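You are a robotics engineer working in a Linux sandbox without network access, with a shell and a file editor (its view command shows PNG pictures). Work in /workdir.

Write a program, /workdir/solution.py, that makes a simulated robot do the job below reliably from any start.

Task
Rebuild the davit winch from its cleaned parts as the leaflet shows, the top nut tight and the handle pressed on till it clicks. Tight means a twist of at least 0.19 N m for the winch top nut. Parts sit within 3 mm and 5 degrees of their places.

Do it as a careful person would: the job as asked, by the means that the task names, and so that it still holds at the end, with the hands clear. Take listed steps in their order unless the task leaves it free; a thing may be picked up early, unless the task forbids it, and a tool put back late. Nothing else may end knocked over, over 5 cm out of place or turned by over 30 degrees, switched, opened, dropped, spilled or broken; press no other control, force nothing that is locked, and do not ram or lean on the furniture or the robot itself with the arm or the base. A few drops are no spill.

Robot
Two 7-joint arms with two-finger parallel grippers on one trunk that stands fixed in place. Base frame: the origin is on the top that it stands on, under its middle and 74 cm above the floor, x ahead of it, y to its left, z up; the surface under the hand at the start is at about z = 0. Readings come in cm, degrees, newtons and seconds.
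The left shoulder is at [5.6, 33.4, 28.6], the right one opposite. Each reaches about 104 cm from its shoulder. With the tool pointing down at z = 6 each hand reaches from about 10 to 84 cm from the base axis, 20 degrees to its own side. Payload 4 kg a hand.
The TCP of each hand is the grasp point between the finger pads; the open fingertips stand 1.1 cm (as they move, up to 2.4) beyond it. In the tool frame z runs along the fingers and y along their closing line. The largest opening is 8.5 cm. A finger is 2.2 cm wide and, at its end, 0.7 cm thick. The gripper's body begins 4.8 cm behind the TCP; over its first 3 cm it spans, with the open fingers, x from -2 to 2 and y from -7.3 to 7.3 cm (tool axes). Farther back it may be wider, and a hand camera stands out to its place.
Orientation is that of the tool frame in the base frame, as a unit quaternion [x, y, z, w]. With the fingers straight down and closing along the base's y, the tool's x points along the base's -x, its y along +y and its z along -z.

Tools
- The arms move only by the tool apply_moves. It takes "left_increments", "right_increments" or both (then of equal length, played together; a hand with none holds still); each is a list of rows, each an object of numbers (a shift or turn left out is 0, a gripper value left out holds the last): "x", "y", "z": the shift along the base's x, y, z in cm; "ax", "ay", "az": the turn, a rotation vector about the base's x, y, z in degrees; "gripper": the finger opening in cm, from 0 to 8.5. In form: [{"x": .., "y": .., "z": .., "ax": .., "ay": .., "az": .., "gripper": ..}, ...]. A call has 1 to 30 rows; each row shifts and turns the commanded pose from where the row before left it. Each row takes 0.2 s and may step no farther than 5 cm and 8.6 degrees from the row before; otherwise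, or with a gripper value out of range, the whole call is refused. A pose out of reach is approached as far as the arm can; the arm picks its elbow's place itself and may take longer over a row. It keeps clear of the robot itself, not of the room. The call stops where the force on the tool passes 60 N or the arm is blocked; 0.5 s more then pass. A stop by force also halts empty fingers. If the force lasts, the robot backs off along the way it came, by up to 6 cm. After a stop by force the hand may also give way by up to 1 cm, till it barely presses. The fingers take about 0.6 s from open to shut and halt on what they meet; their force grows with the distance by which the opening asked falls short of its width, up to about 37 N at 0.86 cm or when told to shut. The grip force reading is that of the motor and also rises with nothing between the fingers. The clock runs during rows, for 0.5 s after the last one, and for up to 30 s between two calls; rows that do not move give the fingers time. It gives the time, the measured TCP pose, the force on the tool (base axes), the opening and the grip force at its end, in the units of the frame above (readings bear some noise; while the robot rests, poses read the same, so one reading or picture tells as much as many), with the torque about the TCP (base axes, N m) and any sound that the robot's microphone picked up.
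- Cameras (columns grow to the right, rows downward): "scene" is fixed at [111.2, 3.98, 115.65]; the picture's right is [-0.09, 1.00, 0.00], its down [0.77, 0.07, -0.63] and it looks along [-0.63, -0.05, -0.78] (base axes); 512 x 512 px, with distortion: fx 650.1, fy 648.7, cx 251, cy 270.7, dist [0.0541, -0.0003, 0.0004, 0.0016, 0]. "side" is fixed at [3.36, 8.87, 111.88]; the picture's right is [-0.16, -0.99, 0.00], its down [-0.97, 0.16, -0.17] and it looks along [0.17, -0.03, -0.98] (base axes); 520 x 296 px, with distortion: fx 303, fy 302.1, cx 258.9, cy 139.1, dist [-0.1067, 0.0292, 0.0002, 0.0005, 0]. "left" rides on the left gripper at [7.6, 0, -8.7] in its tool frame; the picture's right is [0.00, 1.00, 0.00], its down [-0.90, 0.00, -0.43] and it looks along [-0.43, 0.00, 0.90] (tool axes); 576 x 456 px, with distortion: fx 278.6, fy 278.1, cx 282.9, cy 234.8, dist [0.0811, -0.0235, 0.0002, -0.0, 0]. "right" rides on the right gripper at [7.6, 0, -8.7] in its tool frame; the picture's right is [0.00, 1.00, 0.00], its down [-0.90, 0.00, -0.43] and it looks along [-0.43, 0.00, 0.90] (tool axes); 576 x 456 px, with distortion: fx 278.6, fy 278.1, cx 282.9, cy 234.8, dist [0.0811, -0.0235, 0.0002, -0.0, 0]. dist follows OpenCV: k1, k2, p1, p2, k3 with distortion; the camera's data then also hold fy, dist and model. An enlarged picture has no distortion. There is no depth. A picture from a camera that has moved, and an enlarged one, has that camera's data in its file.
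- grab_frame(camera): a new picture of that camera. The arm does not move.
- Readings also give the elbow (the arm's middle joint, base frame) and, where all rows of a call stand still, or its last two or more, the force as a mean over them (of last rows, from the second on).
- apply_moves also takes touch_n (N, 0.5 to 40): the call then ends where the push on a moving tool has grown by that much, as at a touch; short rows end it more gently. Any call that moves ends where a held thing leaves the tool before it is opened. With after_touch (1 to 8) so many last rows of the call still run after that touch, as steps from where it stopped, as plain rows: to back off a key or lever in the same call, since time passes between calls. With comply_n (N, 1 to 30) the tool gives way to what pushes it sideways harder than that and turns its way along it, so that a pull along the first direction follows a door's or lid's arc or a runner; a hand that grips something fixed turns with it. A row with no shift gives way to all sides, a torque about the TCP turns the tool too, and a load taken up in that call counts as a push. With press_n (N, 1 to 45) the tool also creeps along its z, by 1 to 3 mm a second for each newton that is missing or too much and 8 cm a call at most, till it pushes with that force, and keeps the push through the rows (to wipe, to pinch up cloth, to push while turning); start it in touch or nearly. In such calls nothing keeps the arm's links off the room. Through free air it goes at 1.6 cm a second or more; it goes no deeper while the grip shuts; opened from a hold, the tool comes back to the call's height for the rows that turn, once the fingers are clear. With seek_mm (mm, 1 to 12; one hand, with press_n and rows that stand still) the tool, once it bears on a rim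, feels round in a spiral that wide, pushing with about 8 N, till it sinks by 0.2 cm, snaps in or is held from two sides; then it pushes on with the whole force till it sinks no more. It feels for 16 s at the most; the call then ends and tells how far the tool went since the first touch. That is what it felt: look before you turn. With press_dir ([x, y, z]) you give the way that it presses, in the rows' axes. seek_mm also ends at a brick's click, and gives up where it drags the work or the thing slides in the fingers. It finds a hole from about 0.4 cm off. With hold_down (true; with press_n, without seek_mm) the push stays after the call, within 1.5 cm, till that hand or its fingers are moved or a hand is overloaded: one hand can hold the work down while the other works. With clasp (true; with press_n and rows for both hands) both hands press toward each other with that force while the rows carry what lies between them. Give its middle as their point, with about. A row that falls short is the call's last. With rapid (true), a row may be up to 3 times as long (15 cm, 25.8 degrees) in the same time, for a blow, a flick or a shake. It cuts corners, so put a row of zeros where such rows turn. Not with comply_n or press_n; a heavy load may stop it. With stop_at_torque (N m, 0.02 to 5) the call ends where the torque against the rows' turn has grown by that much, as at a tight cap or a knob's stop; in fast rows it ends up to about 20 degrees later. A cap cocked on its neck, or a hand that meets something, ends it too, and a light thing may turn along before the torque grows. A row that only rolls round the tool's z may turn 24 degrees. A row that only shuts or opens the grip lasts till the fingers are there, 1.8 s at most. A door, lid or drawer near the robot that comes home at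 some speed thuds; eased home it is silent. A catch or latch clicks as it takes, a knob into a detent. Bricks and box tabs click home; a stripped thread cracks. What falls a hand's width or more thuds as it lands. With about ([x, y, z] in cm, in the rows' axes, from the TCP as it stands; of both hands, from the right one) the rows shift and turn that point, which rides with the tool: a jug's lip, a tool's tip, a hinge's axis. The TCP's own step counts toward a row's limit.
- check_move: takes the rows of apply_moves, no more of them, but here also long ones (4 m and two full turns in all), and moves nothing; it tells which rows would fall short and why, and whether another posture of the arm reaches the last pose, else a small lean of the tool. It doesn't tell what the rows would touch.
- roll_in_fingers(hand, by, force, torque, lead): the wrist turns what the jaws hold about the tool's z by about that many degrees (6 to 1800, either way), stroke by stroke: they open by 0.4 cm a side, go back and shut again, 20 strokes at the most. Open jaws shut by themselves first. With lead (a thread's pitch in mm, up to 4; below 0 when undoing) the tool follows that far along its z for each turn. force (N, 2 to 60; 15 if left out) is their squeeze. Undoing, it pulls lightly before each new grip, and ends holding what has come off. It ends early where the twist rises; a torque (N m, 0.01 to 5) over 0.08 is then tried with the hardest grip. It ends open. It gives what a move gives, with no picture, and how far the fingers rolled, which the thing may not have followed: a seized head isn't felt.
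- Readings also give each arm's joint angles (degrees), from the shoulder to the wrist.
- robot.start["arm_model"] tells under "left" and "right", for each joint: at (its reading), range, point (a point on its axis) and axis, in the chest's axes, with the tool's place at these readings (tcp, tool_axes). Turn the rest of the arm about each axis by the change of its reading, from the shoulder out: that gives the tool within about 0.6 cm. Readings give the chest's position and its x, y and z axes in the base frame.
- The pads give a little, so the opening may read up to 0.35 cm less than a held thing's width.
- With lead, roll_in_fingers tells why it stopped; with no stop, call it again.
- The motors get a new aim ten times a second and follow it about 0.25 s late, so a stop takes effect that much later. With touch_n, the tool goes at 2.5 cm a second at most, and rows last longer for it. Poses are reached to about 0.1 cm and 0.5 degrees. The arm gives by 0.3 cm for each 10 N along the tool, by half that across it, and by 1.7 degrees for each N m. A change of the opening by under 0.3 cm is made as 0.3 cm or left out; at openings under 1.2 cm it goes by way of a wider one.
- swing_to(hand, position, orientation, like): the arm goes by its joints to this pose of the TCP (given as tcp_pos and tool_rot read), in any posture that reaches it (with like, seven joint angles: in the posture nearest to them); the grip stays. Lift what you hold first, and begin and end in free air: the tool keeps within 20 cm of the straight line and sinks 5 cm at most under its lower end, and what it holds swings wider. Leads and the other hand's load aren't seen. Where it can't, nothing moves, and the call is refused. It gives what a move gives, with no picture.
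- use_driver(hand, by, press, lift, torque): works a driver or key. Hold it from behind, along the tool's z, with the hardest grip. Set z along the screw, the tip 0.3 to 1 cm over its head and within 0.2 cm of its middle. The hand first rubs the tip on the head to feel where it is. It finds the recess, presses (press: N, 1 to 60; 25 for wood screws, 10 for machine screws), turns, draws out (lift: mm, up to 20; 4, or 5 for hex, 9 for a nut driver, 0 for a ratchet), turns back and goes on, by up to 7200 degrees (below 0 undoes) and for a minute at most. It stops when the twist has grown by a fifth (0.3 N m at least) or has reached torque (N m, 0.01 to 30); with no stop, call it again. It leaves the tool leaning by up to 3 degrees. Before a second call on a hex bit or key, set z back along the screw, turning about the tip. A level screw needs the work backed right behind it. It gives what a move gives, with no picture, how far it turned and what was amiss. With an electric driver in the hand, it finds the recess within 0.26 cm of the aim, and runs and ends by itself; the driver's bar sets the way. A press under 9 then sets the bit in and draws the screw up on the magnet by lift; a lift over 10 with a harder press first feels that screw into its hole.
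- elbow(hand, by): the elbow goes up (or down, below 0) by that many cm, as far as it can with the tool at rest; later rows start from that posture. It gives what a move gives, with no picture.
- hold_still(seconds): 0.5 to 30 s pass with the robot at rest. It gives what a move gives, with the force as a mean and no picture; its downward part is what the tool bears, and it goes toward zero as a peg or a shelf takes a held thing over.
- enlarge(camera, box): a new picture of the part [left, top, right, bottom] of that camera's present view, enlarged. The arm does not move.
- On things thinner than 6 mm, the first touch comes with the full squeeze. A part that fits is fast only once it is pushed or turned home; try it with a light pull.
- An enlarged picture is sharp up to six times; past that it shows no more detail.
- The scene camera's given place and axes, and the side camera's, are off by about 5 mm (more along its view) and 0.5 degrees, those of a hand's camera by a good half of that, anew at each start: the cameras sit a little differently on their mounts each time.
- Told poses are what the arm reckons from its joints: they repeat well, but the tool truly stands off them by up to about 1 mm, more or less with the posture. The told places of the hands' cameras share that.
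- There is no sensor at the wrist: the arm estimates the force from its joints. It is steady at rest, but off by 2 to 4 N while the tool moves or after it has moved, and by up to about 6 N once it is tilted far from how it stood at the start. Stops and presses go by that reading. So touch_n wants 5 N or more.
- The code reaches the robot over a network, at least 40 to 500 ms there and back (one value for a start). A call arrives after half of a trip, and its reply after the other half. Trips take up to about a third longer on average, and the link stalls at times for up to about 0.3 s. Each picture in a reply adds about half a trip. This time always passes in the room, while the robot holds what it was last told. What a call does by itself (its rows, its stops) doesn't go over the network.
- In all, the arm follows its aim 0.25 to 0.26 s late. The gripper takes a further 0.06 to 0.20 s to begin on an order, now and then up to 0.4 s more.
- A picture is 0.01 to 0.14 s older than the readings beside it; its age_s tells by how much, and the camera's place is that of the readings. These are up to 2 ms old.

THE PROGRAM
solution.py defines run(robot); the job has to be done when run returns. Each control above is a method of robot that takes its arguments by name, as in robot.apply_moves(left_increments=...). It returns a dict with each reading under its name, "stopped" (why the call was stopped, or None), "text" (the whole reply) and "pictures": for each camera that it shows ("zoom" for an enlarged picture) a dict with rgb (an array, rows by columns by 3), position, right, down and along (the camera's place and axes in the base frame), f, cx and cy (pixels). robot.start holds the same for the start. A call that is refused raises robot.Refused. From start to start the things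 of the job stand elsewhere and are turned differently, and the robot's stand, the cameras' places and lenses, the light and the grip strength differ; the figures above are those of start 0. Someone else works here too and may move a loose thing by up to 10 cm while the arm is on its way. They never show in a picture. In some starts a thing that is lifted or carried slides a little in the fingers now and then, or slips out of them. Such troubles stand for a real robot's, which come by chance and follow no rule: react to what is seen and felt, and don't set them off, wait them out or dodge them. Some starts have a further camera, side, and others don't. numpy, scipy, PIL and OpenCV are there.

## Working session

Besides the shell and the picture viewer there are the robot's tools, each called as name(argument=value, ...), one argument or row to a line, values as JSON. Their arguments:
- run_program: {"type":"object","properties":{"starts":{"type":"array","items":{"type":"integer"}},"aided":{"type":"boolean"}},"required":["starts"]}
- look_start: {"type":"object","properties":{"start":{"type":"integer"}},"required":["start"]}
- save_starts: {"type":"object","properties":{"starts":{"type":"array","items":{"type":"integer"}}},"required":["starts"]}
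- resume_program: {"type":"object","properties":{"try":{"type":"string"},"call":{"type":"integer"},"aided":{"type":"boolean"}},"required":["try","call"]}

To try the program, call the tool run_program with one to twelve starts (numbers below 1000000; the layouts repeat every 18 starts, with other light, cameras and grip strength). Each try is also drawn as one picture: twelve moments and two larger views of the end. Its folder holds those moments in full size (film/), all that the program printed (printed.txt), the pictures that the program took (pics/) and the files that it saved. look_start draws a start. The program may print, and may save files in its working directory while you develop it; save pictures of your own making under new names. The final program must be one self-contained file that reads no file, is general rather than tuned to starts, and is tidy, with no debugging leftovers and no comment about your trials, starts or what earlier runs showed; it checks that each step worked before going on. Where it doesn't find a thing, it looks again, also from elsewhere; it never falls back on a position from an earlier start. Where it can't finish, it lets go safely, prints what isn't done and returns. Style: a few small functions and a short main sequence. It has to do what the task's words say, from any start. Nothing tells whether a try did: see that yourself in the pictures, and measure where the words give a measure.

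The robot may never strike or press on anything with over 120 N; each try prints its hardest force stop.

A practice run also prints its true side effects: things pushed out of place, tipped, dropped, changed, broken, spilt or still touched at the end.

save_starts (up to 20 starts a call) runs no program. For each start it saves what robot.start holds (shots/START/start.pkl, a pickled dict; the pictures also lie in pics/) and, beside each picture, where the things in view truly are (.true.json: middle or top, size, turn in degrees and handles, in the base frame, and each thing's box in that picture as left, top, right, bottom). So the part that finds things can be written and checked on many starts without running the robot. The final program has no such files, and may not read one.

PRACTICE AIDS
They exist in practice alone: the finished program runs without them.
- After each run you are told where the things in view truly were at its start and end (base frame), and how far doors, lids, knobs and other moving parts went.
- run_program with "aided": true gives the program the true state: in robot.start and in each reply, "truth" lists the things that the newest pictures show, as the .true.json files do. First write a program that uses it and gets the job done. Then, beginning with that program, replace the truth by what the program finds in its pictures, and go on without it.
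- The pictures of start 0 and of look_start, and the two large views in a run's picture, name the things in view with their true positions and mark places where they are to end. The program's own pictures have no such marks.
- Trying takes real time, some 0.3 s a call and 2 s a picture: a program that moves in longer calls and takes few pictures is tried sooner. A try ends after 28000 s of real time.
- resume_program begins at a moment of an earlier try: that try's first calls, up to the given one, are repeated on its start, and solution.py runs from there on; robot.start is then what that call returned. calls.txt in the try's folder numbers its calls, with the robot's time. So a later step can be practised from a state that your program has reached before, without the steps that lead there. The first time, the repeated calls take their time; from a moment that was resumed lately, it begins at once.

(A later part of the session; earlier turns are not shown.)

```bash
cd /workdir && cat src/40_arms.py src/45_bench.py
```

```text
# ---------------------------------------------------------------- arms

CAMERA = np.array([7.6, 0, -8.7])
CAMERA_AXES = np.array([[0, 1, 0], [-0.903, 0, -0.43], [-0.43, 0, 0.903]])
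CARRY, CARRY_OVER_HANDLE = 22.0, 29.0


@dataclass
class Load:
    """A part in the hand: its pose there, its width between the pads, and the tool's pose when it was taken."""
    part: Part
    pose: np.ndarray
    width: float
    origin: np.ndarray


class Arm:
    """One arm with its gripper and camera."""

    def __init__(self, robot, name):
        self.robot, self.name, self.side = robot, name, 1 if name == "left" else -1
        model = robot.start["arm_model"][name]
        joints = np.array(model["point"]) + robot.start["chest position"]
        self.shoulder = np.r_[joints[0, :2], joints[1, 2]]
        self.links = norm(joints[3] - joints[1]), norm(joints[5] - joints[3])
        self.wrist = norm(np.subtract(model["tcp"], model["point"][5]))
        self.lens = robot.start["pictures"][name]
        self.mount, self.aim, self.load, self.clicked, self.carry = np.eye(4), np.eye(4), None, False, CARRY
        self.open_air = np.array([35, 16 * self.side, 50])
        self.read(robot.start)

    def read(self, reply):
        self.reply = reply
        self.pose = shift(*reply[self.name + "_tcp_pos"])
        self.pose[:3, :3] = Rotation.from_quat(reply[self.name + "_tool_rot"]).as_matrix()
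        self.opening = reply[self.name + "_opening"]
        self.force = np.array(reply[self.name + "_contact_force"])
        self.joints = np.array(reply[self.name + "_joint angles"])

    def clearance(self, tool, elbows):
        """For each elbow place, how far the arm stays from the leaning trunk and from the arms' columns."""
        wrist, columns = apply(tool, (0, 0, -self.wrist)), self.shoulder[:2] * [(1, 1), (1, -1)]
        limbs = np.concatenate([np.linspace(elbows, wrist, 5), np.linspace(wrist, [apply(tool, (0, 0, -12))] * len(elbows), 4)])
        trunk = np.hypot(limbs[..., 0] + 0.27 * (limbs[..., 2] - 6), limbs[..., 1]) - 7
        hand = norm(apply(tool, HAND_CORNERS)[:, None, :2] - columns, axis=2).min() - 5.5
        return np.minimum(2 * trunk, norm(limbs[..., :2] - columns[1], axis=2) - 9.5).min(0).clip(None, hand)

    def posture(self, *tools):
        """The strain of the easiest elbow place for all these tool poses, and the first one's joints."""
        upper, fore = self.links
        swivels = np.radians(np.arange(-60, 61, 15))[:, None]
        strain, sets = abs(swivels[:, 0]) * 0.5, []
        for tool in tools:
            span = tool[:3, 3] - self.wrist * tool[:3, 2] - self.shoulder
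            length = norm(span)
            if not upper - fore < length < upper + fore or self.side * self.heading(tool) < -90:
                return np.inf, None
            bend = np.degrees(np.arccos((length ** 2 - upper ** 2 - fore ** 2) / (2 * upper * fore)))
            rise = np.arccos((upper ** 2 + length ** 2 - fore ** 2) / (2 * upper * length))
            ahead = span / length
            up = np.array([0, 0, 1]) - ahead[2] * ahead + (1e-6, 0, 0)
            out = (np.cos(swivels) * up + np.sin(swivels) * np.cross(up, ahead)) / norm(up)
            axis, bone = np.cross(out, ahead), np.cos(rise) * ahead + np.sin(rise) * out
            frame = np.stack([np.cross(axis, bone), axis, bone], axis=2)
            hand = (frame @ turn(y=bend)[:3, :3]).transpose(0, 2, 1) @ (tool @ turn(z=180))[:3, :3]
            joints = np.c_[euler(frame, 2, 90), np.full(len(frame), bend), euler(hand, 0, 125)]
            joints *= (-self.side, 1, self.side, 1, self.side, 1, self.side)
            room = np.array([175, 126, 175, 145, 175, 117, 175]) - abs(joints)
            room[:, 3] = 2 * np.minimum(room[:, 3], bend - 15)
            upright = 180 - self.side * (self.wound_yaw(tool, joints[:, 6]) - self.bearing(self.turning_place(tool)))
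            jump, gap = abs(joints - sets[0]).max(1) if sets else 0, self.clearance(tool, self.shoulder + upper * bone)
            strain = strain + 2 * tightness(room, 30).sum(1) + tightness(abs(joints[:, 5]), 35) + 5 * tightness(gap, 5)
            strain[(room.min(1) < 4) | (joints[:, 0] > 125) | (jump > 150) | (abs(upright) > 185) | (gap < 0)] = np.inf
            sets.append(joints)
        return strain.min(), sets[0][strain.argmin()]

    def rows(self, poses, step, angle=8.4):
        rows, start = [], self.pose
        for pose in poses:
            way = difference(start, pose)
            count = int(max(norm(way[:3]) / step, norm(way[3:]) / angle)) + 1
            rows += [dict(zip(("x", "y", "z", "ax", "ay", "az"), (way / count).tolist()))] * count
            start = pose
        return rows

    def play(self, rows, **options):
        self.read(self.robot.apply_moves(**{self.name + "_increments": rows}, **options))
        log('    play', self.name, len(rows), options, self.reply['t'], self.pose[:3, 3], self.force, self.opening, self.reply['stopped'], self.reply.get('heard', ''))  # DEV
        self.clicked |= any(sound in self.reply.get("heard", "") for sound in ("snap", "click"))
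        if self.load and (self.opening < 0.5 or "left the tool" in (self.reply["stopped"] or "")):
            raise Lost(f"the {self.load.part.kind.name} is not in the fingers")

    def move(self, *poses, step=4.5, **options):
        """Go straight through the poses; tell whether the last one was reached."""
        rows = self.rows(poses, step)
        for first in range(0, len(rows), 30):
            self.play(rows[first:first + 30], **options)
            if self.reply["stopped"]:
                return False
            if "out of reach" in self.reply["text"]:
                break
        miss = difference(self.pose, poses[-1])
        return norm(miss[:3]) < 0.7 and norm(miss[3:]) < 2.5

    def follow(self, route):
        """Go along a route, and feel the way on its last leg if that leads down among the things."""
        *way, goal = route
        if self.raised(goal)[2, 3] < goal[2, 3] + 0.5:
            return self.move(*route)
        return self.move(*way) and self.move(goal, step=1, touch_n=20)

    def settle(self, pose):
        """Go to a pose close by as exactly as the arm can."""
        for _ in range(4):
            self.move(pose, step=1.5)
            miss = difference(self.pose, pose)
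            if norm(miss[:2]) < 0.05 and norm(miss[3:]) < 0.5:
                break

    def grip(self, opening):
        self.play([{"gripper": min(float(opening), 8.5)}])

    def raised(self, tool, more=0):
        """The pose lifted until the hand and its load clear all that stands on the tray. Behind the arm it also backs off."""
        hanging = self.load.pose[2, 3] if self.load else 0
        lift = max(0, self.carry + more + max(0, hanging - 3) - tool[2, 3])
        return shift(*polar(0.8 * lift * self.is_behind(tool), self.heading(tool)), lift) @ tool

    def rise(self, more=0):
        if self.raised(self.pose, more)[2, 3] > self.pose[2, 3] + 1:
            self.move(self.raised(self.pose, more))

    def bearing(self, point):
        """The point's direction from the shoulder; what lies behind it is counted round the outside."""
        return wrap(np.degrees(np.arctan2(*(point - self.shoulder)[1::-1])) - 45 * self.side) + 45 * self.side

    def heading(self, tool):
        return self.bearing(apply(tool, (0, 0, -self.wrist)))

    def wound_yaw(self, tool, last_joint):
        """The tool's yaw, counted in the turn that this angle of the last joint stands for."""
        rough = self.heading(tool) + self.side * (180 - last_joint)
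        return rough + wrap(yaw_of(tool) - rough)

    def is_behind(self, tool):
        return self.side * self.heading(tool) > 120

    def orbit(self, bearing):
        return np.r_[self.shoulder[:2] + polar(45, bearing), CARRY]

    def turning_place(self, tool):
        """The point in the open that is nearest to this pose."""
        if self.is_behind(tool):
            return self.orbit(self.heading(tool))
        return self.open_air + np.clip(self.raised(tool)[:3, 3] - self.open_air, (-9, -28, -28), (9, 28, 0))

    def circling(self, bearings, yaws):
        """Upright poses round the outside of the arm's column, from the first bearing and yaw to the second."""
        return [self.raised(shift(*self.orbit(bearing)) @ pointing(yaw, 0)) for bearing, yaw in np.linspace(*np.c_[bearings, yaws], 10)]

    def routes(self, goal, joints):
        """Ways from here to the goal: up, across and down.

        Long turns are made upright, in the open. A detour past the shoulder lets the arm bring its elbow round.
        """
        yaws = self.wound_yaw(self.pose, self.joints[6]), self.wound_yaw(goal, joints[6])
        start, end = self.raised(self.pose), self.raised(goal)
        if norm(difference(self.pose, goal)[[0, 1, 3, 4, 5]] * (10, 10, 1, 1, 1)) < 25:
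            yield [at_height(self.pose, max(self.pose[2, 3], goal[2, 3])), goal]
        if self.is_behind(start) or self.is_behind(end):
            yield [start, *self.circling([self.bearing(self.turning_place(pose)) for pose in (start, end)], yaws), end, goal]
            return
        if abs(yaws[1] - yaws[0]) < 50:
            yield [start, end, goal]
        for first in self.turning_place(start), (23, 32 * self.side, 35), (24, 20 * self.side, 40), (25, 42 * self.side, 35):
            turning = np.linspace(*np.c_[(first, self.turning_place(end)), yaws], int(abs(yaws[1] - yaws[0]) / 40) + 2)
            yield [start, *[shift(x, y, z) @ pointing(yaw, 0) for x, y, z, yaw in turning], end, goal]

    def swing(self, goal, joints):
        """Go by the joints to a pose in free air; tell whether the arm found a way."""
        try:
            self.read(self.robot.swing_to(hand=self.name, position=goal[:3, 3].tolist(), like=joints.tolist(),
                                          orientation=Rotation.from_matrix(goal[:3, :3]).as_quat().tolist()))
        except self.robot.Refused:
            return False
        return True

    def unwind(self):
        """Go out into the open, and there into an easy posture."""
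        easy = shift(*self.open_air) @ pointing(150 * self.side, 0)
        if self.is_behind(self.pose):
            self.move(*self.circling((self.heading(self.pose), 20 * self.side), (self.wound_yaw(self.pose, self.joints[6]), 150 * self.side)))
        self.move(shift(*self.open_air) @ pointing(yaw_of(self.pose), 0))
        self.swing(easy, self.posture(easy)[1])
        log('UNWIND', self.name, self.joints)  # DEV

    def travel(self, goal, *onward):
        """Go to a pose above the work, in a posture from which the onward poses can be reached.

        An empty hand that arrives with its wrist turned over is swung round at once: a loaded one seldom can be.
        """
        self.aim = (goal, *onward)[-1]
        strain, joints = self.posture(goal, *onward)
        if strain == np.inf:
            strain, joints = self.posture(self.aim)
        for attempt in range(4 if strain < np.inf else 0):
            route = next((route for route in self.routes(goal, joints) if self.can_follow(*route, *onward)), None)
            if route and self.follow(route) and (self.load or attempt or abs(self.joints[4] - joints[4]) < 100):
                return
            if route and self.reply["stopped"]:
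                break
            log('SHORT' if route else 'SWING', self.name, attempt, goal[:3, 3], self.joints, joints, self.robot.last.get('text', '')[:200])  # DEV
            self.rise(6)
            if attempt < 3 and not self.swing(self.raised(goal, 6), joints):
                self.unwind()
        raise Trouble("the arm does not get there")

    def park(self):
        spot = shift(20, 78 * self.side, 36) @ pointing(180 * self.side, 0)
        if norm(difference(self.pose, spot)) > 5:
            self.travel(spot)

    def can_follow(self, *poses):
        try:
            return "fall short" not in self.robot.check_move(**{self.name + "_increments": self.rows(poses, 999, 999)})["text"]
        except self.robot.Refused:
            return False

    def rest(self):
        self.read(self.robot.hold_still(seconds=0.5))

    def look(self, point, width):
        """An enlarged picture of about that width around the point."""
        x, y, depth = CAMERA_AXES @ (apply(inv(self.pose), point) - CAMERA)
        lens, ray = self.lens, np.array([x, y]) / depth
        stretch = 1 + lens["dist"][0] * (ray @ ray) + lens["dist"][1] * (ray @ ray) ** 2
        size = np.array(lens["rgb"].shape[1::-1], float)
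        half = size / 2 * np.clip(width / depth * lens["f"] / size[0], 1 / 6, 1)
        middle = np.clip(ray * stretch * lens["f"] + (lens["cx"], lens["cy"]), half, size - half)
        reply = self.robot.enlarge(camera=self.name, box=[*(middle - half).tolist(), *(middle + half).tolist()])
        return View(self, reply["pictures"]["zoom"], point)


def euler(frames, which, limit):
    """Angles about z, y and z, on the branch that keeps one of them within the limit."""
    angles = np.degrees(np.c_[np.arctan2(frames[:, 1, 2], frames[:, 0, 2]), np.arccos(frames[:, 2, 2].clip(-1, 1)),
                              np.arctan2(frames[:, 2, 1], -frames[:, 2, 0])])
    return np.where(abs(angles[:, [which]]) > limit, wrap(angles * (1, -1, 1) + (180, 0, 180)), angles)


def viewpoint(point, distance, yaw, tilt, inward=5):
    """The tool pose that shows the point at that distance, so many degrees inward of the tool's z."""
    tool = pointing(yaw, tilt)
    ray = np.array([-np.sin(np.radians(inward)), 0, np.cos(np.radians(inward))])
    return shift(*(point - tool[:3, :3] @ (CAMERA + distance * ray))) @ tool


# ---------------------------------------------------------------- the bench

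TRAY_TOP = 1.2
TRAY = Shape(box((-17.4, 17.4), (-40, 40), (-2, 0)), spacing=5)
TRAY_RIM = Shape([solid for side in (1, -1) for solid in box((16.6 * side, 17.4 * side), (-40, 40), (-1.2, 0.6))
                  + box((-17.4, 17.4), (39.15 * side, 40 * side), (-1.2, 0.6))], spacing=0.3)
PLATE_STAND = Shape(rod((1.7, 0), (1.7, 0.9), at=(10, -32)) + rod((0.6, 0.9), (0.6, 2), at=(10, -32)))
LEAFLET = Shape([solid for z in range(0, 30, 3) for solid in box((0, 0.1), (-21, 21), (z, z + 3))], plain=True,
                marks=[np.array([(0, -21, 0), (0, 21, 0), (0, 21, 29.7), (0, -21, 29.7)])], spacing=0.5)
COLUMN = Shape(rod(*[(5.3, z) for z in range(0, 34, 3)], sides=24), spacing=1)
TRUNK = Shape(rod(*[(3.2 if z > 12 else 5, z) for z in range(0, 34, 3)], sides=24), spacing=1)


class Bench:
    """The arms, and all that is known of the things on the table."""

    def __init__(self, robot):
        self.robot, self.arms = robot, [Arm(robot, "left"), Arm(robot, "right")]
        self.arm, self.base, self.leaflet, self.step = None, None, None, STEPS[0]
        self.parts, self.refuted, self.failures, self.effort = [], [], [], 0
        self.posts = [(TRUNK, shift(1.6) @ turn(y=-15))] + [(COLUMN, shift(*arm.shoulder[:2])) for arm in self.arms]

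    def floor(self, points):
        """The height on which a part rests at these points: the next seat, the pedestal, the plate's stand, the tray or the table."""
        x, y, _ = apply(inv(self.base), points).T
        (seat_x, seat_y, seat_z), radius = self.step.seat[:3, 3], np.hypot(x, y)
        levels = [(np.hypot(x - seat_x, y - seat_y) < 0.9, TRAY_TOP + seat_z), ((radius < 4.49) & (seat_z > 3.5), 5.05),
                  (radius < 5.46, 3.17), (np.maximum(abs(x), abs(y)) < 7.5, 2.03),
                  (np.hypot(x - 10, y + 32) < 1.7, 2.1), ((abs(x) < 17) & (abs(y) < 39.6), TRAY_TOP)]
        return np.select(*zip(*levels), 0.0)[()]

    def things(self, *without):
        """The shapes and poses of everything but these parts."""
        return [(PEDESTAL.shape, self.base), (TRAY_RIM, self.base), (LEAFLET, self.leaflet), *self.posts,
                *[(part.kind.shape, part.pose) for part in self.parts if part not in without]]

    def cloud(self, *without):
        return np.vstack([apply(pose, shape.cloud) for shape, pose in self.things(*without) + [(PLATE_STAND, self.base)]])

    def is_open(self, points):
        """Which of these points are over the table and not under the leaflet."""
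        table, leaflet = apply(inv(self.base), points), apply(inv(self.leaflet), points)
        return (table[..., 0] > -40.5) & (abs(table[..., 1]) < 49.4) & ((leaflet[..., 0] < -2) | (abs(leaflet[..., 1]) > 22))

    def has_room(self, part):
        """Whether the part can be there: in the open, and not in the robot, a fitted part like it, the tray or the pedestal."""
        shape, placed = part.kind.shape, inv(self.base) @ part.pose
        clashes = [post.encloses(apply(inv(pose), [part.middle])) for post, pose in self.posts]
        clashes += [norm(other.middle - part.middle) < 0.7 * min(shape.size) for other in self.parts if other.seated and other.kind is part.kind]
        clashes += [TRAY.encloses(apply(placed, shape.cloud)), shape.encloses(apply(inv(placed), TRAY_RIM.cloud - (0, 0, 0.25)))]
        clashes.append(lean_of(placed) > 45 and PEDESTAL.shape.encloses(apply(placed, shape.cloud)))
        return self.is_open(part.middle) and not any(clashes)

    def loose(self, kind):
        return sorted((part for part in self.parts if part.kind is kind and not part.seated), key=lambda part: -part.support)

    def lacks(self, kind):
        return sum(step.kind is kind for step in STEPS) > sum(part.kind is kind and part.sure for part in self.parts)

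    def may_be_at(self, kind, point):
        """Whether a part of this kind is lacking, or was last seen near enough to have been moved there."""
        return self.lacks(kind) or any(norm(part.middle - point) < 15 for part in self.loose(kind))

    def add(self, part):
        """Note a part, in the stead of any that was thought to fill the same space.

        It counts for less where a close look has found nothing before.
        """
        part.support *= 0.85 ** sum(other.kind is part.kind and norm(other.middle - part.middle) < 2 for other in self.refuted)
        space = cKDTree(apply(part.pose, part.kind.shape.cloud))
        if part.support > LIKELY:
            self.parts = [part] + [other for other in self.parts
                                   if other.seated or space.query(apply(other.pose, other.kind.shape.cloud))[0].mean() > 0.8]

    def other(self, arm):
        return self.arms[arm is self.arms[0]]

    def use(self, arm):
        """Move the other arm out of this one's way."""
        if arm is not self.arm:
            self.other(arm).park()
            self.arm = arm
        return arm
```

```bash
cd /workdir && cat src/48_find.py src/50_plan.py
```

```text
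# ---------------------------------------------------------------- finding

RESTING = 1, 0.02, 0.3, 10


def spot_pedestal(view):
    """The pedestal's pose in this picture alone, where the camera may be nearer or farther than told."""
    shape, poses = PEDESTAL.shape, []
    for (_, guess), level in product(search(view, DECK, np.eye(4), 90, TRAY_TOP), (0, -0.8, 0.8)):
        middle = apply(guess, DECK.middle)
        pose = fit(view, shape, shift(*view.ground(view.project(middle), middle[2] + level) - middle) @ guess, (1, 1, 2, 3), 0.3)
        poses += [pose @ turn(z=yaw) for yaw in range(0, 360, 90)]
    view.cover([])
    pose = fit(view, shape, max(poses, key=lambda pose: support(view, shape, pose)), (1, 1, 2, 3))
    log('pedestal', difference(np.eye(4), pose), support(view, shape, pose))  # DEV
    if support(view, shape, pose) < SURE:
        raise Trouble("the pedestal is not to be seen")
    return pose


def calibrate(bench, arm):
    """Work out from three views of the pedestal where it stands, and how this camera sits on its hand."""
    middle, views = bench.base[:3, 3] + (0, 0, 5), []
    for yaw, tilt in (90, 30), (180, 0), (270, 0):
        bench.use(arm).travel(viewpoint(middle, 29, yaw * arm.side, tilt, 22))
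        arm.rest()
        views.append(arm.look(middle, 22))
    poses = [spot_pedestal(view) for view in views]
    marks = [(6, 0, 1), (-6, 0, 1), (0, 6, 1), (0, -6, 1), (0, 0, 15)]
    pixels = [view.project(apply(pose, marks)) for view, pose in zip(views, poses)]

    def misses(values):
        arm.mount = nudge(np.eye(4), values[:6])
        bench.base = shift(*values[6:8], TRAY_TOP) @ turn(z=values[8])
        return np.r_[np.ravel([view.project(apply(bench.base, marks)) for view in views]) - np.ravel(pixels), values[:6]]

    if abs(misses(least_squares(misses, np.r_[np.zeros(6), poses[0][:2, 3], yaw_of(poses[0])]).x)).max() > 4:
        raise Trouble("the views of the pedestal disagree")
    log('calib', arm.name, difference(np.eye(4), arm.mount), difference(np.eye(4), bench.base))  # DEV


def find_leaflet(bench, arm):
    """Note where the leaflet stands behind the tray, so as to keep clear of it."""
    point = apply(bench.base, (22, 0, 8))
    arm.travel(viewpoint(point, 47, 180 * arm.side, 28, 15))
    arm.rest()
    view = arm.look(point, 100)
    poses = [fit(view, LEAFLET, bench.base @ shift(18.55, y, -TRAY_TOP) @ turn(y=29.5), (1, 0.05, 1, 2), 0.7)
             for y in np.arange(-25, 25, 1.0)]
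    bench.leaflet = max(poses, key=lambda pose: support(view, LEAFLET, pose))
    log('leaflet', bench.robot.n, difference(np.eye(4), bench.leaflet), sorted({(round(support(view, LEAFLET, pose), 2).item(), round(pose[1, 3])) for pose in poses})[::-1][:8])  # DEV


def get_bearings(bench):
    """Find the pedestal and the leaflet, and calibrate both cameras."""
    arm = bench.use(bench.arms[1])
    for y, yaw in (0, -180), (-15, -150), (15, -210), (0, -120):
        try:
            point = np.array([42, y, TRAY_TOP])
            arm.travel(viewpoint(point, 45, yaw, 5))
            bench.base = spot_pedestal(arm.look(point - (7, 0, 0), 50))
            calibrate(bench, arm)
            calibrate(bench, bench.arms[0])
            return find_leaflet(bench, bench.arms[0])
        except Trouble:
            bench.use(arm)
    raise Trouble("the pedestal was not found")


def sighting(view, kind, guess, slack=RESTING, reach=0.2, trust=1.0):
    """The part fitted near the guess."""
    pose = fit(view, kind.shape, guess, slack, reach)
    return Part(kind, pose, trust * support(view, kind.shape, pose) * (kind.gain if abs(pose[2, 2]) > 0.7 else 1))


def surest(parts):
    return max(parts, key=lambda part: part.support)


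def edge_length(view, part):
    return visible_edges(view, part.kind.shape, part.pose)[2].sum()


def foot_gap(bench, kind, pose):
    """How far the part's lowest point is above what is under it."""
    corners = apply(pose, kind.shape.corners)
    foot = corners[corners[:, 2] < corners[:, 2].min() + 0.03].mean(0)
    return foot[2] - bench.floor(foot)


def grounded(bench, view, kind, pose):
    """The pose moved along the line of sight until the part rests on what is under it."""
    middle = apply(pose, kind.shape.middle)
    return shift(*view.ground(view.project(middle), middle[2] - foot_gap(bench, kind, pose)) - middle) @ pose


def jiggled(view, part):
    """Sightings of the part turned round or a little to one side, in case a shadow or a glint was taken for its edge."""
    steps = [shift(*polar(0.5, yaw_of(part.pose) + angle)) for angle in range(0, 360, 60)]
    steps.append(shift(*part.middle) @ turn(z=180) @ shift(*-part.middle))
    return [part] + [sighting(view, part.kind, step @ part.pose) for step in steps]


def leaning(bench, view, part, others):
    """Sightings of the part as leaning on one of the other things, or as lying on top of one. The drum is known by its top."""
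    kind, found = part.kind, []
    pivot = shift(*part.middle) @ shift(z=kind.shape.size[2] / 2 * (kind is DRUM))
    for axis in np.array([(0, 0), (1, 0), (-1, 0), (0, 1), (0, -1)]) * min(16, 90 / kind.shape.size[0]):
        free = sighting(view, kind, pivot @ turn(*axis) @ inv(pivot) @ part.pose, (1, 0.5, 15, 10), 0.25, 0.75)
        found += [free] * int(foot_gap(bench, kind, free.pose) > 0.2)
        pose = grounded(bench, view, kind, free.pose)
        propped = others.query(apply(pose, kind.shape.cloud))[0].min() < 0.4
        found.append(sighting(view, kind, pose, (1, 0.03, 15, 10), 0.1, 0.9 if propped else 0.75))
    return found


def likeliest(view, kinds, level, near=None):
    """The likeliest parts on that level, in each way in which they can rest; the best one first."""
    guesses = [Part(kind, pose, score) for kind in kinds for rest, period in kind.rests
               for score, pose in search(view, kind.shape, rest, period, level, near)]
    return sorted(guesses, key=lambda guess: -guess.support)


def identify(bench, view, kinds, known=None):
    """The part of these kinds that explains the most edges round the picture's point, or None."""
    point, things, others = view.point, bench.things(known), cKDTree(bench.cloud(known))
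    dump(bench, 'identify', point=point, kinds=[k.name for k in kinds], known=bench.parts.index(known) if known else None)  # DEV
    view.cover(things, decks=False)
    view.screen(things, circle(1.5, point[2] + 0.5, point, 12))
    guesses = [replace(guess, pose=grounded(bench, view, guess.kind, guess.pose)) for guess in likeliest(view, kinds, bench.floor(point), point)]
    resting = [sighting(view, guess.kind, guess.pose) for guess in guesses + [known] * bool(known)]
    resting.sort(key=lambda part: (0.2 - part.support) * edge_length(view, part))
    rivals = {part.kind: part for part in reversed(resting) if lean_of(part.pose) < 45 or part.support > LIKELY}
    resting = [surest(jiggled(view, part)) for part in resting[:3]] + [part for part in rivals.values() if part not in resting[:3]]
    found = [((seen.support - 0.25) * edge_length(view, part), seen)
             for part in resting for seen in [part] + leaning(bench, view, part, others) if bench.has_room(seen)]
    _, part = max(found, key=itemgetter(0), default=(0, None))
    log_found(bench, view, point, resting, found, part)  # DEV
    expected = part and known and norm(part.middle - known.middle) < 0.6
    return part if part and part.support > LIKELY - 0.1 * bool(expected) else None


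def look_again(bench, arm, part):
    """Bring the part's pose up to date from close by."""
    seen = identify(bench, arm.look(part.middle, max(part.kind.shape.size) + 6), [part.kind], part)
    if not seen:
        bench.parts.remove(part)
        bench.refuted.append(part)
        raise Trouble(f"the {part.kind.name} is not where it should be")
    unmoved = norm(seen.middle - part.middle) < 0.6
    part.pose, part.support = seen.pose, max(seen.support, part.support * unmoved)


def scan(bench, arm, view):
    """Bring what is known of the loose parts in this picture up to date. With more effort, fainter signs count."""
    def examine(point, kinds, width):
        part = identify(bench, arm.look(point, width), kinds)
        if part:
            bench.add(part)

    def cover(things):
        view.cover(things, decks=not bench.effort)
        view.free &= bench.is_open(view.ground(np.dstack(np.meshgrid(*map(np.arange, view.size))), 0.7))

    least, tried = 0.1 * 0.8 ** min(bench.effort, 4), []
    for part in [part for part in bench.parts if not part.seated and view.shows(part.middle[None])[0]]:
        if sighting(view, part.kind, part.pose, (0.2, 0.1, 1, 5), 0.1).support < (0.25 if part.sure else LIKELY):
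            bench.parts.remove(part)
    for kind in filter(bench.lacks, BIG_KINDS):
        cover(bench.things())
        for guess in likeliest(view, [kind], TRAY_TOP)[:1 + bool(bench.effort)]:
            if guess.support > 1.5 * least and bench.lacks(kind):
                examine(guess.middle, [kind], max(kind.shape.size) + 8)
    while len(tried) < 14 and any(map(bench.lacks, SMALL_KINDS)):
        cover([thing for thing in bench.things() if thing[0] is not TRAY_RIM] + tried)
        pixel, share = busiest(view)
        if share < least:
            break
        point = view.ground(pixel, TRAY_TOP + 1)
        examine(view.ground(pixel, bench.floor(point) + 1), [kind for kind in SMALL_KINDS if bench.may_be_at(kind, point)], 11)
        tried.append((SMALL_GEAR.shape, shift(*point[:2], TRAY_TOP)))


def survey(bench, wanted, near):
    """Look over the table, beginning near that point, until no part of the wanted kinds is lacking.

    After a search in vain the views come from other sides, and take in the table's corners.
    """
    cells = [(apply(bench.base, (x, y, 0)), (180, 130, 230)[bench.effort % 3], tilt)
             for x, tilt in ((9, 5), (-15, -10)) for y in (31, 0, -31)]
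    for arm in bench.arms if bench.effort else []:
        cells += [(arm.shoulder * (0.5, 1, 0), 90, 35), (apply(bench.base, (25, 33 * arm.side, 0)), 180, 25)]
    for point, yaw, tilt in sorted(cells, key=lambda cell: norm(cell[0] - near)):
        across = point[1] - bench.base[1, 3]
        arm = bench.use(bench.arm if abs(across) < 15 else bench.arms[int(across < 0)])
        arm.travel(viewpoint(point, 40, yaw * arm.side, tilt))
        arm.rest()
        scan(bench, arm, arm.look(point, 41 + 10 * (bench.effort > 1)))
        if not any(map(bench.lacks, wanted)):
            break
    bench.effort = bench.effort + 1 if any(map(bench.lacks, wanted)) else 0
    bench.parts = [part for part in bench.parts if part.sure or bench.lacks(part.kind)]


# ---------------------------------------------------------------- planning

PLAY, STEEPEST, HOVER = 0.75, 63, shift(z=6)


@dataclass
class Hold:
    """A way to hold a part: one of its equal poses, the tool's pose, the width between the pads, and a cost."""
    pose: np.ndarray
    tool: np.ndarray
    width: float
    cost: float


@dataclass
class Plan:
    """Which arm is to bring a part to which pose, and whether that is its seat. With an infinite cost, there is no way."""
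    cost: float = np.inf
    arm: Arm = None
    part: Part = None
    hold: Hold = None
    goal: np.ndarray = None
    direct: bool = False

    @property
    def grasp(self):
        return inv(self.hold.pose) @ self.hold.tool


def pads_at(point, width, tilt):
    """The tilted tool that has the lowest point of its pads at this point when they hold that width."""
    return shift(*point) @ pointing(0, tilt) @ shift(1.1 * np.sign(tilt), 0, -finger_reach(width))


def firm_holds(kind, pose):
    """The ways to hold a standing part for fitting it."""
    x, y, z = kind.grip
    yaws = kind.yaws or np.arange(0, 360, kind.period if 0 < kind.period < 30 else 15)
    return [Hold(pose, pose @ shift(x, y) @ turn(z=yaw) @ pads_at((back, 0, z + up), kind.width, tilt), kind.width, tilt / 120 + back + 9 * up)
            for yaw, tilt, back, up in product(yaws, kind.tilts, (0, 0.3), {0, max(0, 0.08 - z)})]


def righting_holds(kind, pose, floor):
    """The ways to hold a lying part so that it can be stood up. The handle is held by its knob."""
    point, width = ((15, 0, 3.5), 2.52) if kind is HANDLE else (np.subtract(kind.grip, (0, 0, 0.15)), kind.width)
    depth = min(0.4, apply(pose, (*point[:2], kind.shape.middle[2]))[2] - floor - 0.53)
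    poses = [pose] if kind is HANDLE else [pose, pose @ shift(z=kind.shape.size[2]) @ turn(x=180)]
    return [Hold(pose, pose @ shift(*point - depth * pose[2, :3]) @ turn(z=np.angle(pose[2, :2] @ (1, 1j), deg=True))
                 @ pads_at((0, 0, 0), width, 80), width, 0) for pose in poses]


def bore_holds(pose):
    """The ways to hold the overturned carrier, which is wider than the jaws: by its rim, with a finger's corner in the bore."""
    return [Hold(pose, pose @ turn(x=180) @ turn(z=yaw) @ pads_at((0, 2.78 * side, -0.6), 3.41, 45), 3.41, 0)
            for yaw, side in product(range(0, 360, 15), (1, -1))]


def bites(tips, offsets, points):
    """How far the pads reach over the face or line that these points span, for each offset of the fingertips along x."""
    local = apply(inv(tips), np.vstack(np.linspace(points.mean(0), points, 3)) - offsets[:, None, None] * (1, 0, 0))
    return np.minimum(1.1 - abs(local[..., 0]), -local[..., 2]).max(1)


def rough_holds(kind, pose, floor):
    """The ways to pinch a part just as it lies, good enough to carry it. One on its side is best taken square."""
    core = apply(pose, np.vstack(kind.core[0]) if kind.core else kind.shape.corners)
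    widths, holds = np.array([np.ptp(core[:, :2] @ polar(1, yaw + 90)) for yaw in range(180)]), []
    for yaw in widths.argmin() + np.arange(0, 360, 15):
        width, points = widths[yaw % 180], apply(turn(z=-yaw), core)
        middle = (points.min(0) + points.max(0)) / 2
        sides = [points[side * (points - middle)[:, 1] > width / 2 - 0.05] for side in (1, -1)]
        skew = max(0, max(side[:, 0].min() for side in sides) - min(side[:, 0].max() for side in sides)) / width
        cornered = lean_of(pose) > 45 and width > widths[np.arange(yaw - 20, yaw + 21) % 180].min() + 0.12
        for tilt, depth in product((0, 12, -12, 26, -26, 38, -42, 52), (0.45, 0.1) if skew < 0.5 else ()):
            height = max(middle[2] - depth, floor + min(0.2, kind.shape.size[2] / 5)) + 1.1 * abs(np.sin(np.radians(tilt)))
            tips, offsets = shift(*middle[:2], height) @ pointing(0, tilt), np.arange(-3, 3, 0.05)
            bite = np.minimum(*(bites(tips, offsets, side) for side in sides))
            good = np.flatnonzero(bite > 0.2)
            for index in np.unique(np.percentile(good, (0, 25, 50, 75, 100)).astype(int)) if len(good) else []:
                tool = turn(z=yaw) @ shift(offsets[index]) @ tips @ shift(z=-finger_reach(width))
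                holds.append(Hold(pose, tool, width, 5 * skew + 6 * cornered + abs(tilt) / 60 + 3 * tightness(bite[index], 1.1)))
    return holds


def placing(kind, target, grasp):
    """The tool's pose that sets a part on the target; one that is held from its side comes down on an edge."""
    tool = target @ grasp
    if 180 - lean_of(tool) < STEEPEST:
        return tool
    tool = shift(*tool[:3, 3]) @ pointing(yaw_of(tool), STEEPEST)
    return shift(z=target[2, 3] - apply(tool @ inv(grasp), kind.shape.corners)[:, 2].min()) @ tool


class Planner:
    """Works out how one part can be moved among all the other things, but for those that are taken to be gone."""

    def __init__(self, bench, part, gone=()):
        self.bench, self.part, self.kind = bench, part, part.kind
        self.cloud, self.efforts = bench.cloud(part, *gone), {}
        step = next((step for step in STEPS[STEPS.index(bench.step):] if step.kind is part.kind), bench.step)
        self.goal = bench.base @ shift(z=step.short) @ step.seat

    def crowding(self, tool, grasp, width):
        """How near the hand comes to things while its fingers close on that width; infinite if it hits them."""
        spans = np.sort([*finger_boxes(width), *finger_boxes(width + PLAY), *HAND_BOXES], axis=2)
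        fingers = np.arange(len(spans)) < len(spans) - len(HAND_BOXES)
        corners = apply(tool, [corner for span in spans for corner in product(*span)])
        heights = (corners[:, 2] - self.bench.floor(corners)).reshape(-1, 8).min(1)
        own = apply(inv(grasp), self.kind.shape.cloud)
        near = np.vstack([apply(inv(tool), self.cloud), own[abs(own[:, 1]) > width / 2 + 0.3]])
        near = near[((near > spans[..., 0].min(0) - 2) & (near < spans[..., 1].max(0) + 2)).all(1), None]
        outside = np.maximum(spans[..., 0] - near, near - spans[..., 1]).clip(0)
        gaps = np.minimum(np.sqrt((outside ** 2).sum(2).min(0, initial=99)), heights + 0.1)
        tight, close = gaps[fingers].min(), gaps[~fingers].min()
        if tight < 0.1 or close < 0.4:
            return np.inf
        return 4 * tightness(tight, 0.6) + 3 * tightness(close, 2)

    def effort(self, arm, tool, hold):
        key = arm, *tool.round(2).ravel()
        if key not in self.efforts:
            strain = arm.posture(tool, at_height(tool, max(arm.carry, tool[2, 3] + 8)))[0]
            failures = sum(other is arm and norm(difference(tool, failed) * (5, 5, 5, 1, 1, 1)) < 20 for other, failed in self.bench.failures)
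            strain += (0, 3, 6, np.inf)[min(failures, 3)]
            self.efforts[key] = strain + (strain < np.inf and self.crowding(tool, inv(hold.pose) @ hold.tool, hold.width))
        return self.efforts[key]

    def easiest(self, holds, targets):
        """The easiest plan with one of these holds that ends on one of the targets, each given with a further cost."""
        picks = [(self.effort(arm, hold.tool, hold) + hold.cost + 0.5 * (arm is not self.bench.arm)
                  + min(1, norm(difference(arm.pose, HOVER @ hold.tool)) / 30), arm, hold)
                 for arm, hold in product(self.bench.arms, holds if targets else [])]
        best = Plan()
        for (cost, arm, hold), (target, further) in product(sorted(picks, key=itemgetter(0)), targets):
            if cost + further < best.cost:
                grasp = inv(hold.pose) @ hold.tool
                place = placing(self.kind, target, grasp)
                total = cost + further + self.effort(arm, place, hold) + abs(wrap(yaw_of(place) - yaw_of(hold.tool))) / 360
                if total < best.cost:
                    best = Plan(total, arm, self.part, hold, place @ inv(grasp))
        return best

    def to_seat(self, pose=None):
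        """A plan that takes the part straight to its seat, from where it is or from that pose."""
        pose = self.part.pose if pose is None else pose
        seats = [(self.goal @ turn(z=yaw), 0) for yaw in np.arange(0, 360, self.kind.period or 15)]
        return replace(self.easiest(firm_holds(self.kind, pose) if lean_of(pose) < 45 else [], seats), direct=True)

    def to_free_place(self, holds, rest):
        """A plan that leaves the part resting in this way on a free place, from which it can be fitted once it stands."""
        shape, others, plan = self.kind.shape, cKDTree(self.cloud[:, :2]), Plan()
        spots = [self.bench.base @ shift(x, y) for x in range(-10, 13, 2) for y in range(-32, 33, 2)]
        spots.sort(key=lambda spot: 0.04 * abs(norm(spot[:3, 3] - self.part.middle) - 8)
                   - min(6 + shape.size[0] / 2, others.query(spot[:2, 3])[0]))
        standing, detour = levelled(rest, 0), 1 if lean_of(rest) < 45 else 12
        for spot in spots[:60:10]:
            places = [spot @ turn(z=yaw) for yaw in range(0, 360, 30)]
            onward = [detour + self.to_seat(place @ standing).cost for place in places[:12 if self.kind.yaws else 1]]
            plan = self.easiest(holds, [(place @ rest, cost) for place, cost in zip(places, onward * 12)
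                                        if others.query(apply(place @ rest, shape.cloud)[:, :2])[0].min() > 1.2])
            if plan.arm:
                break
        return plan

    def upright(self):
        """A plan that stands a lying part up."""
        kind, pose = self.kind, self.part.pose
        if lean_of(pose) < 45:
            return Plan()
        return self.to_free_place(righting_holds(kind, pose, self.bench.floor(self.part.middle)), shift(*-kind.shape.middle[:2]))

    def aside(self):
        """A plan that carries the part to a free place just as it lies."""
        kind, pose, middle = self.kind, self.part.pose, self.part.middle
        rest = shift(*-middle[:2], -apply(pose, kind.shape.corners)[:, 2].min()) @ pose
        holds = bore_holds(pose) if self.part.overturned else rough_holds(kind, pose, self.bench.floor(middle))
        return self.to_free_place(holds, rest)


def best_plan(bench, parts, gone=()):
    """The best plan for one of these parts: straight to its seat, or else by way of a free place."""
    best, planners = Plan(), [Planner(bench, part, gone) for part in parts]
    for way, enough in (Planner.to_seat, 8), (Planner.upright, 14), (Planner.aside, np.inf):
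        for planner in planners:
            plan = way(planner)
            plan.cost += 5 * (not planner.part.sure)
            best = min(best, plan, key=lambda plan: plan.cost)
        if best.cost < enough:
            break
    return best


def choose(bench):
    """The best plan for the next part, or else one that takes another part out of its way."""
    kind = bench.step.kind
    parts, seat = bench.loose(kind), apply(bench.base @ bench.step.seat, (0, 0, 0))
    wanted, plan, gone = cKDTree([seat] + [part.middle for part in parts]), best_plan(bench, parts), []
    others = sorted((part for part in bench.parts if not part.seated and part.kind is not kind),
                    key=lambda part: wanted.query(part.middle)[0] - part.kind.shape.size[2])[:5]
    while others and not plan.arm:
        gone.append(others.pop(0))
        if best_plan(bench, parts, gone).arm:
            plan = Planner(bench, gone.pop()).aside()
    if not plan.arm:
        bench.parts = [part for part in bench.parts if part.sure and part not in parts]
        raise Trouble(f"no {kind.name} is within reach")
    return plan
```

```bash
cd /workdir && cat src/60_handling.py
```

```text
# ---------------------------------------------------------------- handling

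THREAD_PITCH, NUT_TWIST, STROKE = 2.0, 0.26, 170  # mm, N m, degrees


def approach(bench):
    """Go above a part and look at it again, until the plan for it holds."""
    plan = choose(bench)
    for _ in range(5):
        log_plan(bench, plan)  # DEV
        arm, part, tool = bench.use(plan.arm), plan.part, plan.hold.tool
        arm.travel(HOVER @ tool, tool)
        arm.grip(plan.hold.width + PLAY)
        look_again(bench, arm, part)
        plan = choose(bench)
        change = difference(tool, plan.hold.tool)
        if plan.arm is arm and plan.part is part and norm(change[:3]) < 1.2 and norm(change[3:]) < 20:
            return plan
    raise Trouble(f"no steady way to the {part.kind.name} was found")


def take(plan, start):
    """Go to the start pose, feel the way from there to the part, and grip it."""
    arm, hold, name = plan.arm, plan.hold, plan.part.kind.name
    if abs(arm.opening - hold.width - PLAY) > 0.3:
        arm.grip(hold.width + PLAY)
    if arm.move(start, step=1, touch_n=14):
        arm.settle(start)
        arm.move(hold.tool, step=0.6, touch_n=9)
    if norm(difference(arm.pose, hold.tool)[:3]) > 0.3:
        raise Trouble(f"the fingers met something at the {name}")
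    arm.load = Load(plan.part, inv(arm.pose) @ hold.pose, hold.width, arm.pose)
    arm.grip(0)
    log('  gripped', arm.opening, hold.width)  # DEV
    if not 0.9 < arm.opening < hold.width + 0.2:
        raise Trouble(f"the {name} sits askew in the fingers")


def pick_up(plan):
    """Take the part from just below the hand and lift it."""
    arm, pose = plan.arm, plan.hold.pose
    above = shift(*2.2 * (pose[:3, 2] if lean_of(pose) < 45 else np.array([0, 0, 1]))) @ plan.hold.tool
    take(plan, above)
    arm.move(above, step=1, touch_n=25)
    if arm.reply["stopped"]:
        raise Trouble(f"the {plan.part.kind.name} is stuck")
    arm.rise()


def let_go(arm):
    """Open the fingers a little and lift them off the part."""
    load, arm.load = arm.load, None
    load.part.pose = arm.pose @ load.pose
    arm.grip(load.width + PLAY)
    arm.move(shift(z=2.5) @ arm.pose, step=1)


def set_down(arm, tool):
    """Set the held part down with the tool in that pose."""
    part = arm.load.part
    arm.travel(shift(z=3) @ tool, tool)
    for _ in range(3):
        if arm.pose[2, 3] > tool[2, 3] + 0.5:
            arm.move(shift(z=-0.2) @ tool, step=0.5, touch_n=7)
    let_go(arm)
    if lean_of(part.pose) < 45:
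        part.pose = levelled(part.pose, apply(part.pose, part.kind.shape.corners)[:, 2].min())


def held_sighting(view, arm):
    """The held part in the picture. If it is not where it was gripped, it may have slid or swung between the pads."""
    kind, pads, found = arm.load.part.kind, shift(z=finger_reach(arm.load.width) - 0.5), []
    for drop, ahead, swing in product((0, 0.4, 0.8), (0, 0.3, -0.3), (0, 10, -10)):
        pose = shift(z=-drop) @ arm.pose @ shift(ahead) @ pads @ turn(y=swing) @ inv(pads) @ arm.load.pose
        found.append(sighting(view, kind, pose, (0.3, 0.15, 3, 5), 0.2, 0.9 if found else 1.0))
        if found[0].support > SURE:
            break
    return surest(found)


def measure_held(bench, arm):
    """Measure how the part sits in the hand. Returns how far the pedestal seems shifted from here."""
    load, part = arm.load, arm.load.part
    shape = part.kind.shape
    arm.rest()
    part.pose = arm.pose @ load.pose
    view = arm.look(apply(part.pose, (0, 0, shape.size[2] * 0.8)), 2 * shape.size[1] + 7)
    dump(bench, 'held', index=bench.parts.index(part), pose=load.pose)  # DEV
    seen = held_sighting(view, arm)
    log_held(bench, view, part, seen)  # DEV
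    if seen.support < 0.3:
        raise Trouble(f"the {part.kind.name} is not seen in the fingers")
    part.pose, load.pose = seen.pose, inv(arm.pose) @ seen.pose
    view.screens += [(other.kind.shape, other.pose) for other in bench.parts if other.seated or other is part]
    base = fit(view, PEDESTAL.shape, bench.base, (0.1, 0.02, 0.02, 0.3))
    log('  base', difference(bench.base, base), support(view, PEDESTAL.shape, base))  # DEV
    return base @ inv(bench.base)


def hand_over(bench, arm):
    """Hold the overturned carrier on edge for the other hand to take by the hub. Returns that hand's plan to set it down."""
    part = arm.load.part
    arm.travel(shift(40, 0, 36) @ pointing(-90 * arm.side, -45))
    measure_held(bench, arm)
    holds = [hold for hold in firm_holds(CARRIER, part.pose) if lean_of(hold.tool) > 130]
    plan = Planner(bench, part).to_free_place(holds, np.eye(4))
    if plan.arm in (None, arm):
        raise Trouble("the other hand cannot take the carrier")
    log_plan(bench, plan)  # DEV
    try:
        plan.arm.travel(shift(y=10 * plan.arm.side) @ plan.hold.tool)
        take(plan, shift(*2.2 * part.pose[:3, 2]) @ plan.hold.tool)
        bench.arm, plan.arm.load.origin = plan.arm, plan.goal @ plan.grasp
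    finally:
        spare = bench.other(bench.arm)
        spare.load = None
        spare.grip(CARRIER.width + PLAY)
        spare.move(shift(y=10 * spare.side) @ spare.pose, step=1)
        spare.park()
    return plan


def line_up(bench, arm, goal):
    """Bring the held part just over its pin or shaft. Returns the tool's pose for the goal."""
    top = TRAY_TOP + bench.step.top
    arm.travel(at_height(goal, top + 1.2) @ inv(arm.load.pose), goal @ inv(arm.load.pose))
    tool = measure_held(bench, arm) @ goal @ inv(arm.load.pose)
    arm.settle(shift(z=top + 0.5 - goal[2, 3]) @ tool)
    return tool


def lower(bench, arm, goal):
    """Lower the held part over its pin or shaft, until it rests at the goal."""
    arm.clicked = False
    for _ in range(4):
        tool = line_up(bench, arm, goal)
        arm.move(shift(z=-0.25) @ tool, step=0.5, touch_n=14)
        log('  lowered', difference(tool, arm.pose), arm.force)  # DEV
        if arm.pose[2, 3] - tool[2, 3] < 0.4:
            return
    raise Trouble(f"the {arm.load.part.kind.name} does not go on")


def screw_down(arm, seat):
    """Turn the nut down its thread until a fresh grip with the full twist moves it no more.

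    After each stroke the hand turns back, and is set level with the nut again.
    """
    nut, height = (arm.pose @ arm.load.pose)[:3, 3], arm.pose[2, 3]
    lowest = height - nut[2] + seat[2, 3] + 0.1
    for _ in range(30):
        arm.read(arm.robot.roll_in_fingers(hand=arm.name, by=STROKE, lead=THREAD_PITCH, torque=NUT_TWIST))
        log('  rolled', arm.robot.n, arm.pose[:3, 3] - (*nut[:2], height), arm.opening, arm.joints[6], arm.reply['fingers rolled'], arm.reply['stopped'], arm.reply.get('heard', ''))  # DEV
        rolled = arm.reply["fingers rolled"]
        if "torque" in (arm.reply["stopped"] or "") and rolled < 20 and arm.opening > NUT.width:
            return
        height = max(lowest, height - rolled * THREAD_PITCH / 3600)
        back = np.clip(arm.side * arm.joints[6] + STROKE / 2, 0, 175)
        arm.grip(NUT.width + 1.5)
        arm.settle(shift(*nut[:2], height) @ pointing(yaw_of(arm.pose) + back, 0))
    raise Trouble("the top nut does not get tight")


def press_home(arm, hub):
    """Press on the handle's hub with shut fingers, harder each time, until it clicks."""
    tool = shift(*apply(hub, (0, 0, 1.7 + finger_reach(0)))) @ pointing(yaw_of(arm.pose), 0)
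    arm.grip(0)
    arm.settle(shift(z=1.5) @ tool)
    for limit in {"touch_n": 25}, {"touch_n": 40}, {}:
        if not arm.clicked:
            arm.move(shift(z=-4) @ tool, step=0.2, **limit)
            log('  pressed', arm.robot.n, limit, arm.pose[:3, 3] - tool[:3, 3], arm.clicked)  # DEV
    arm.move(shift(z=4) @ tool)
    if not arm.clicked:
        raise Trouble("the handle does not click")


def check_seat(bench, arm, part, seat):
    """Look whether the part sits on its seat."""
    part.pose = seat
    arm.rest()
    look_again(bench, arm, part)
    miss, period = difference(seat, part.pose), part.kind.period
    twist = abs((miss[5] + period / 2) % period - period / 2) if period > 30 else 0
    log('RESULT', bench.robot.n, part.kind.name, miss, versus(bench, part, part.kind))  # DEV
    if norm(miss[:2]) > 0.3 or miss[2] > 0.3 or lean_of(part.pose) > 5 or twist > 4:
        raise Trouble(f"the {part.kind.name} does not sit right")
    part.pose = seat


def mount(bench, plan):
    """Fit the held part. One that slips out on the way may still have come down on its seat."""
    arm, part, seat = plan.arm, plan.part, shift(z=-bench.step.short) @ plan.goal
    try:
        lower(bench, arm, plan.goal)
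        if part.kind is NUT:
            screw_down(arm, seat)
        let_go(arm)
        arm.move(shift(z=4) @ arm.pose)
    except Lost as lost:
        log('LOST', lost, 'call', bench.robot.n, arm.pose[:3, 3])  # DEV
        let_go(arm)
        arm.travel(HOVER @ plan.goal @ plan.grasp)
    check_seat(bench, arm, part, seat)
    if part.kind is HANDLE:
        press_home(arm, seat)
    part.seated = True


def recover(bench):
    """Free the working hand after a mishap: what it still holds goes back to where it was taken."""
    arm = bench.arm
    bench.failures.append((arm, arm.aim))
    if arm.load and norm(difference(arm.pose, arm.load.origin)[:3]) > 0.5 and arm.opening > 0.5:
        with suppress(Trouble):
            set_down(arm, arm.load.origin)
    if arm.load:
        bench.parts.remove(arm.load.part)
        let_go(arm)
    arm.rise()


def do_step(bench, step):
    """Bring a part to its seat, by way of a free place if need be. Big parts are kept track of, as they may be in the way."""
    bench.step, bench.failures = step, []
    for arm in bench.arms:
        arm.carry = CARRY_OVER_HANDLE if step.kind is HANDLE else CARRY
    for _ in range(16):
        try:
            wanted = set(BIG_KINDS) - {part.kind for part in bench.parts} | {step.kind}
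            if any(map(bench.lacks, wanted)):
                survey(bench, wanted, bench.arm.pose[:3, 3])
            plan = approach(bench)
            pick_up(plan)
            if plan.direct:
                return mount(bench, plan)
            if plan.part.overturned:
                plan = hand_over(bench, plan.arm)
            set_down(plan.arm, plan.goal @ plan.grasp)
        except Trouble as trouble:
            print(f"Trying again: {trouble}.")
            log('TROUBLE', trouble, 'call', bench.robot.n)  # DEV
            dump(bench, 'trouble')  # DEV
            recover(bench)
    raise Trouble(f"the {step.kind.name} could not be fitted")


def run(robot):
    robot = Rec(robot)  # DEV
    bench, undone = Bench(robot), list(STEPS)
    try:
        get_bearings(bench)
        survey(bench, SMALL_KINDS + BIG_KINDS, apply(bench.base, (0, 40, 0)))
        log_survey(bench)  # DEV
        while undone:
            do_step(bench, undone[0])
            undone.pop(0)
        print("The winch is rebuilt: the top nut is tight and the handle has clicked.")
    except Trouble as trouble:
        print(f"Stopped: {trouble}. Not fitted: {', '.join(step.kind.name for step in undone)}.")
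    for arm in bench.arms:
        with suppress(Trouble):
            arm.park()
```

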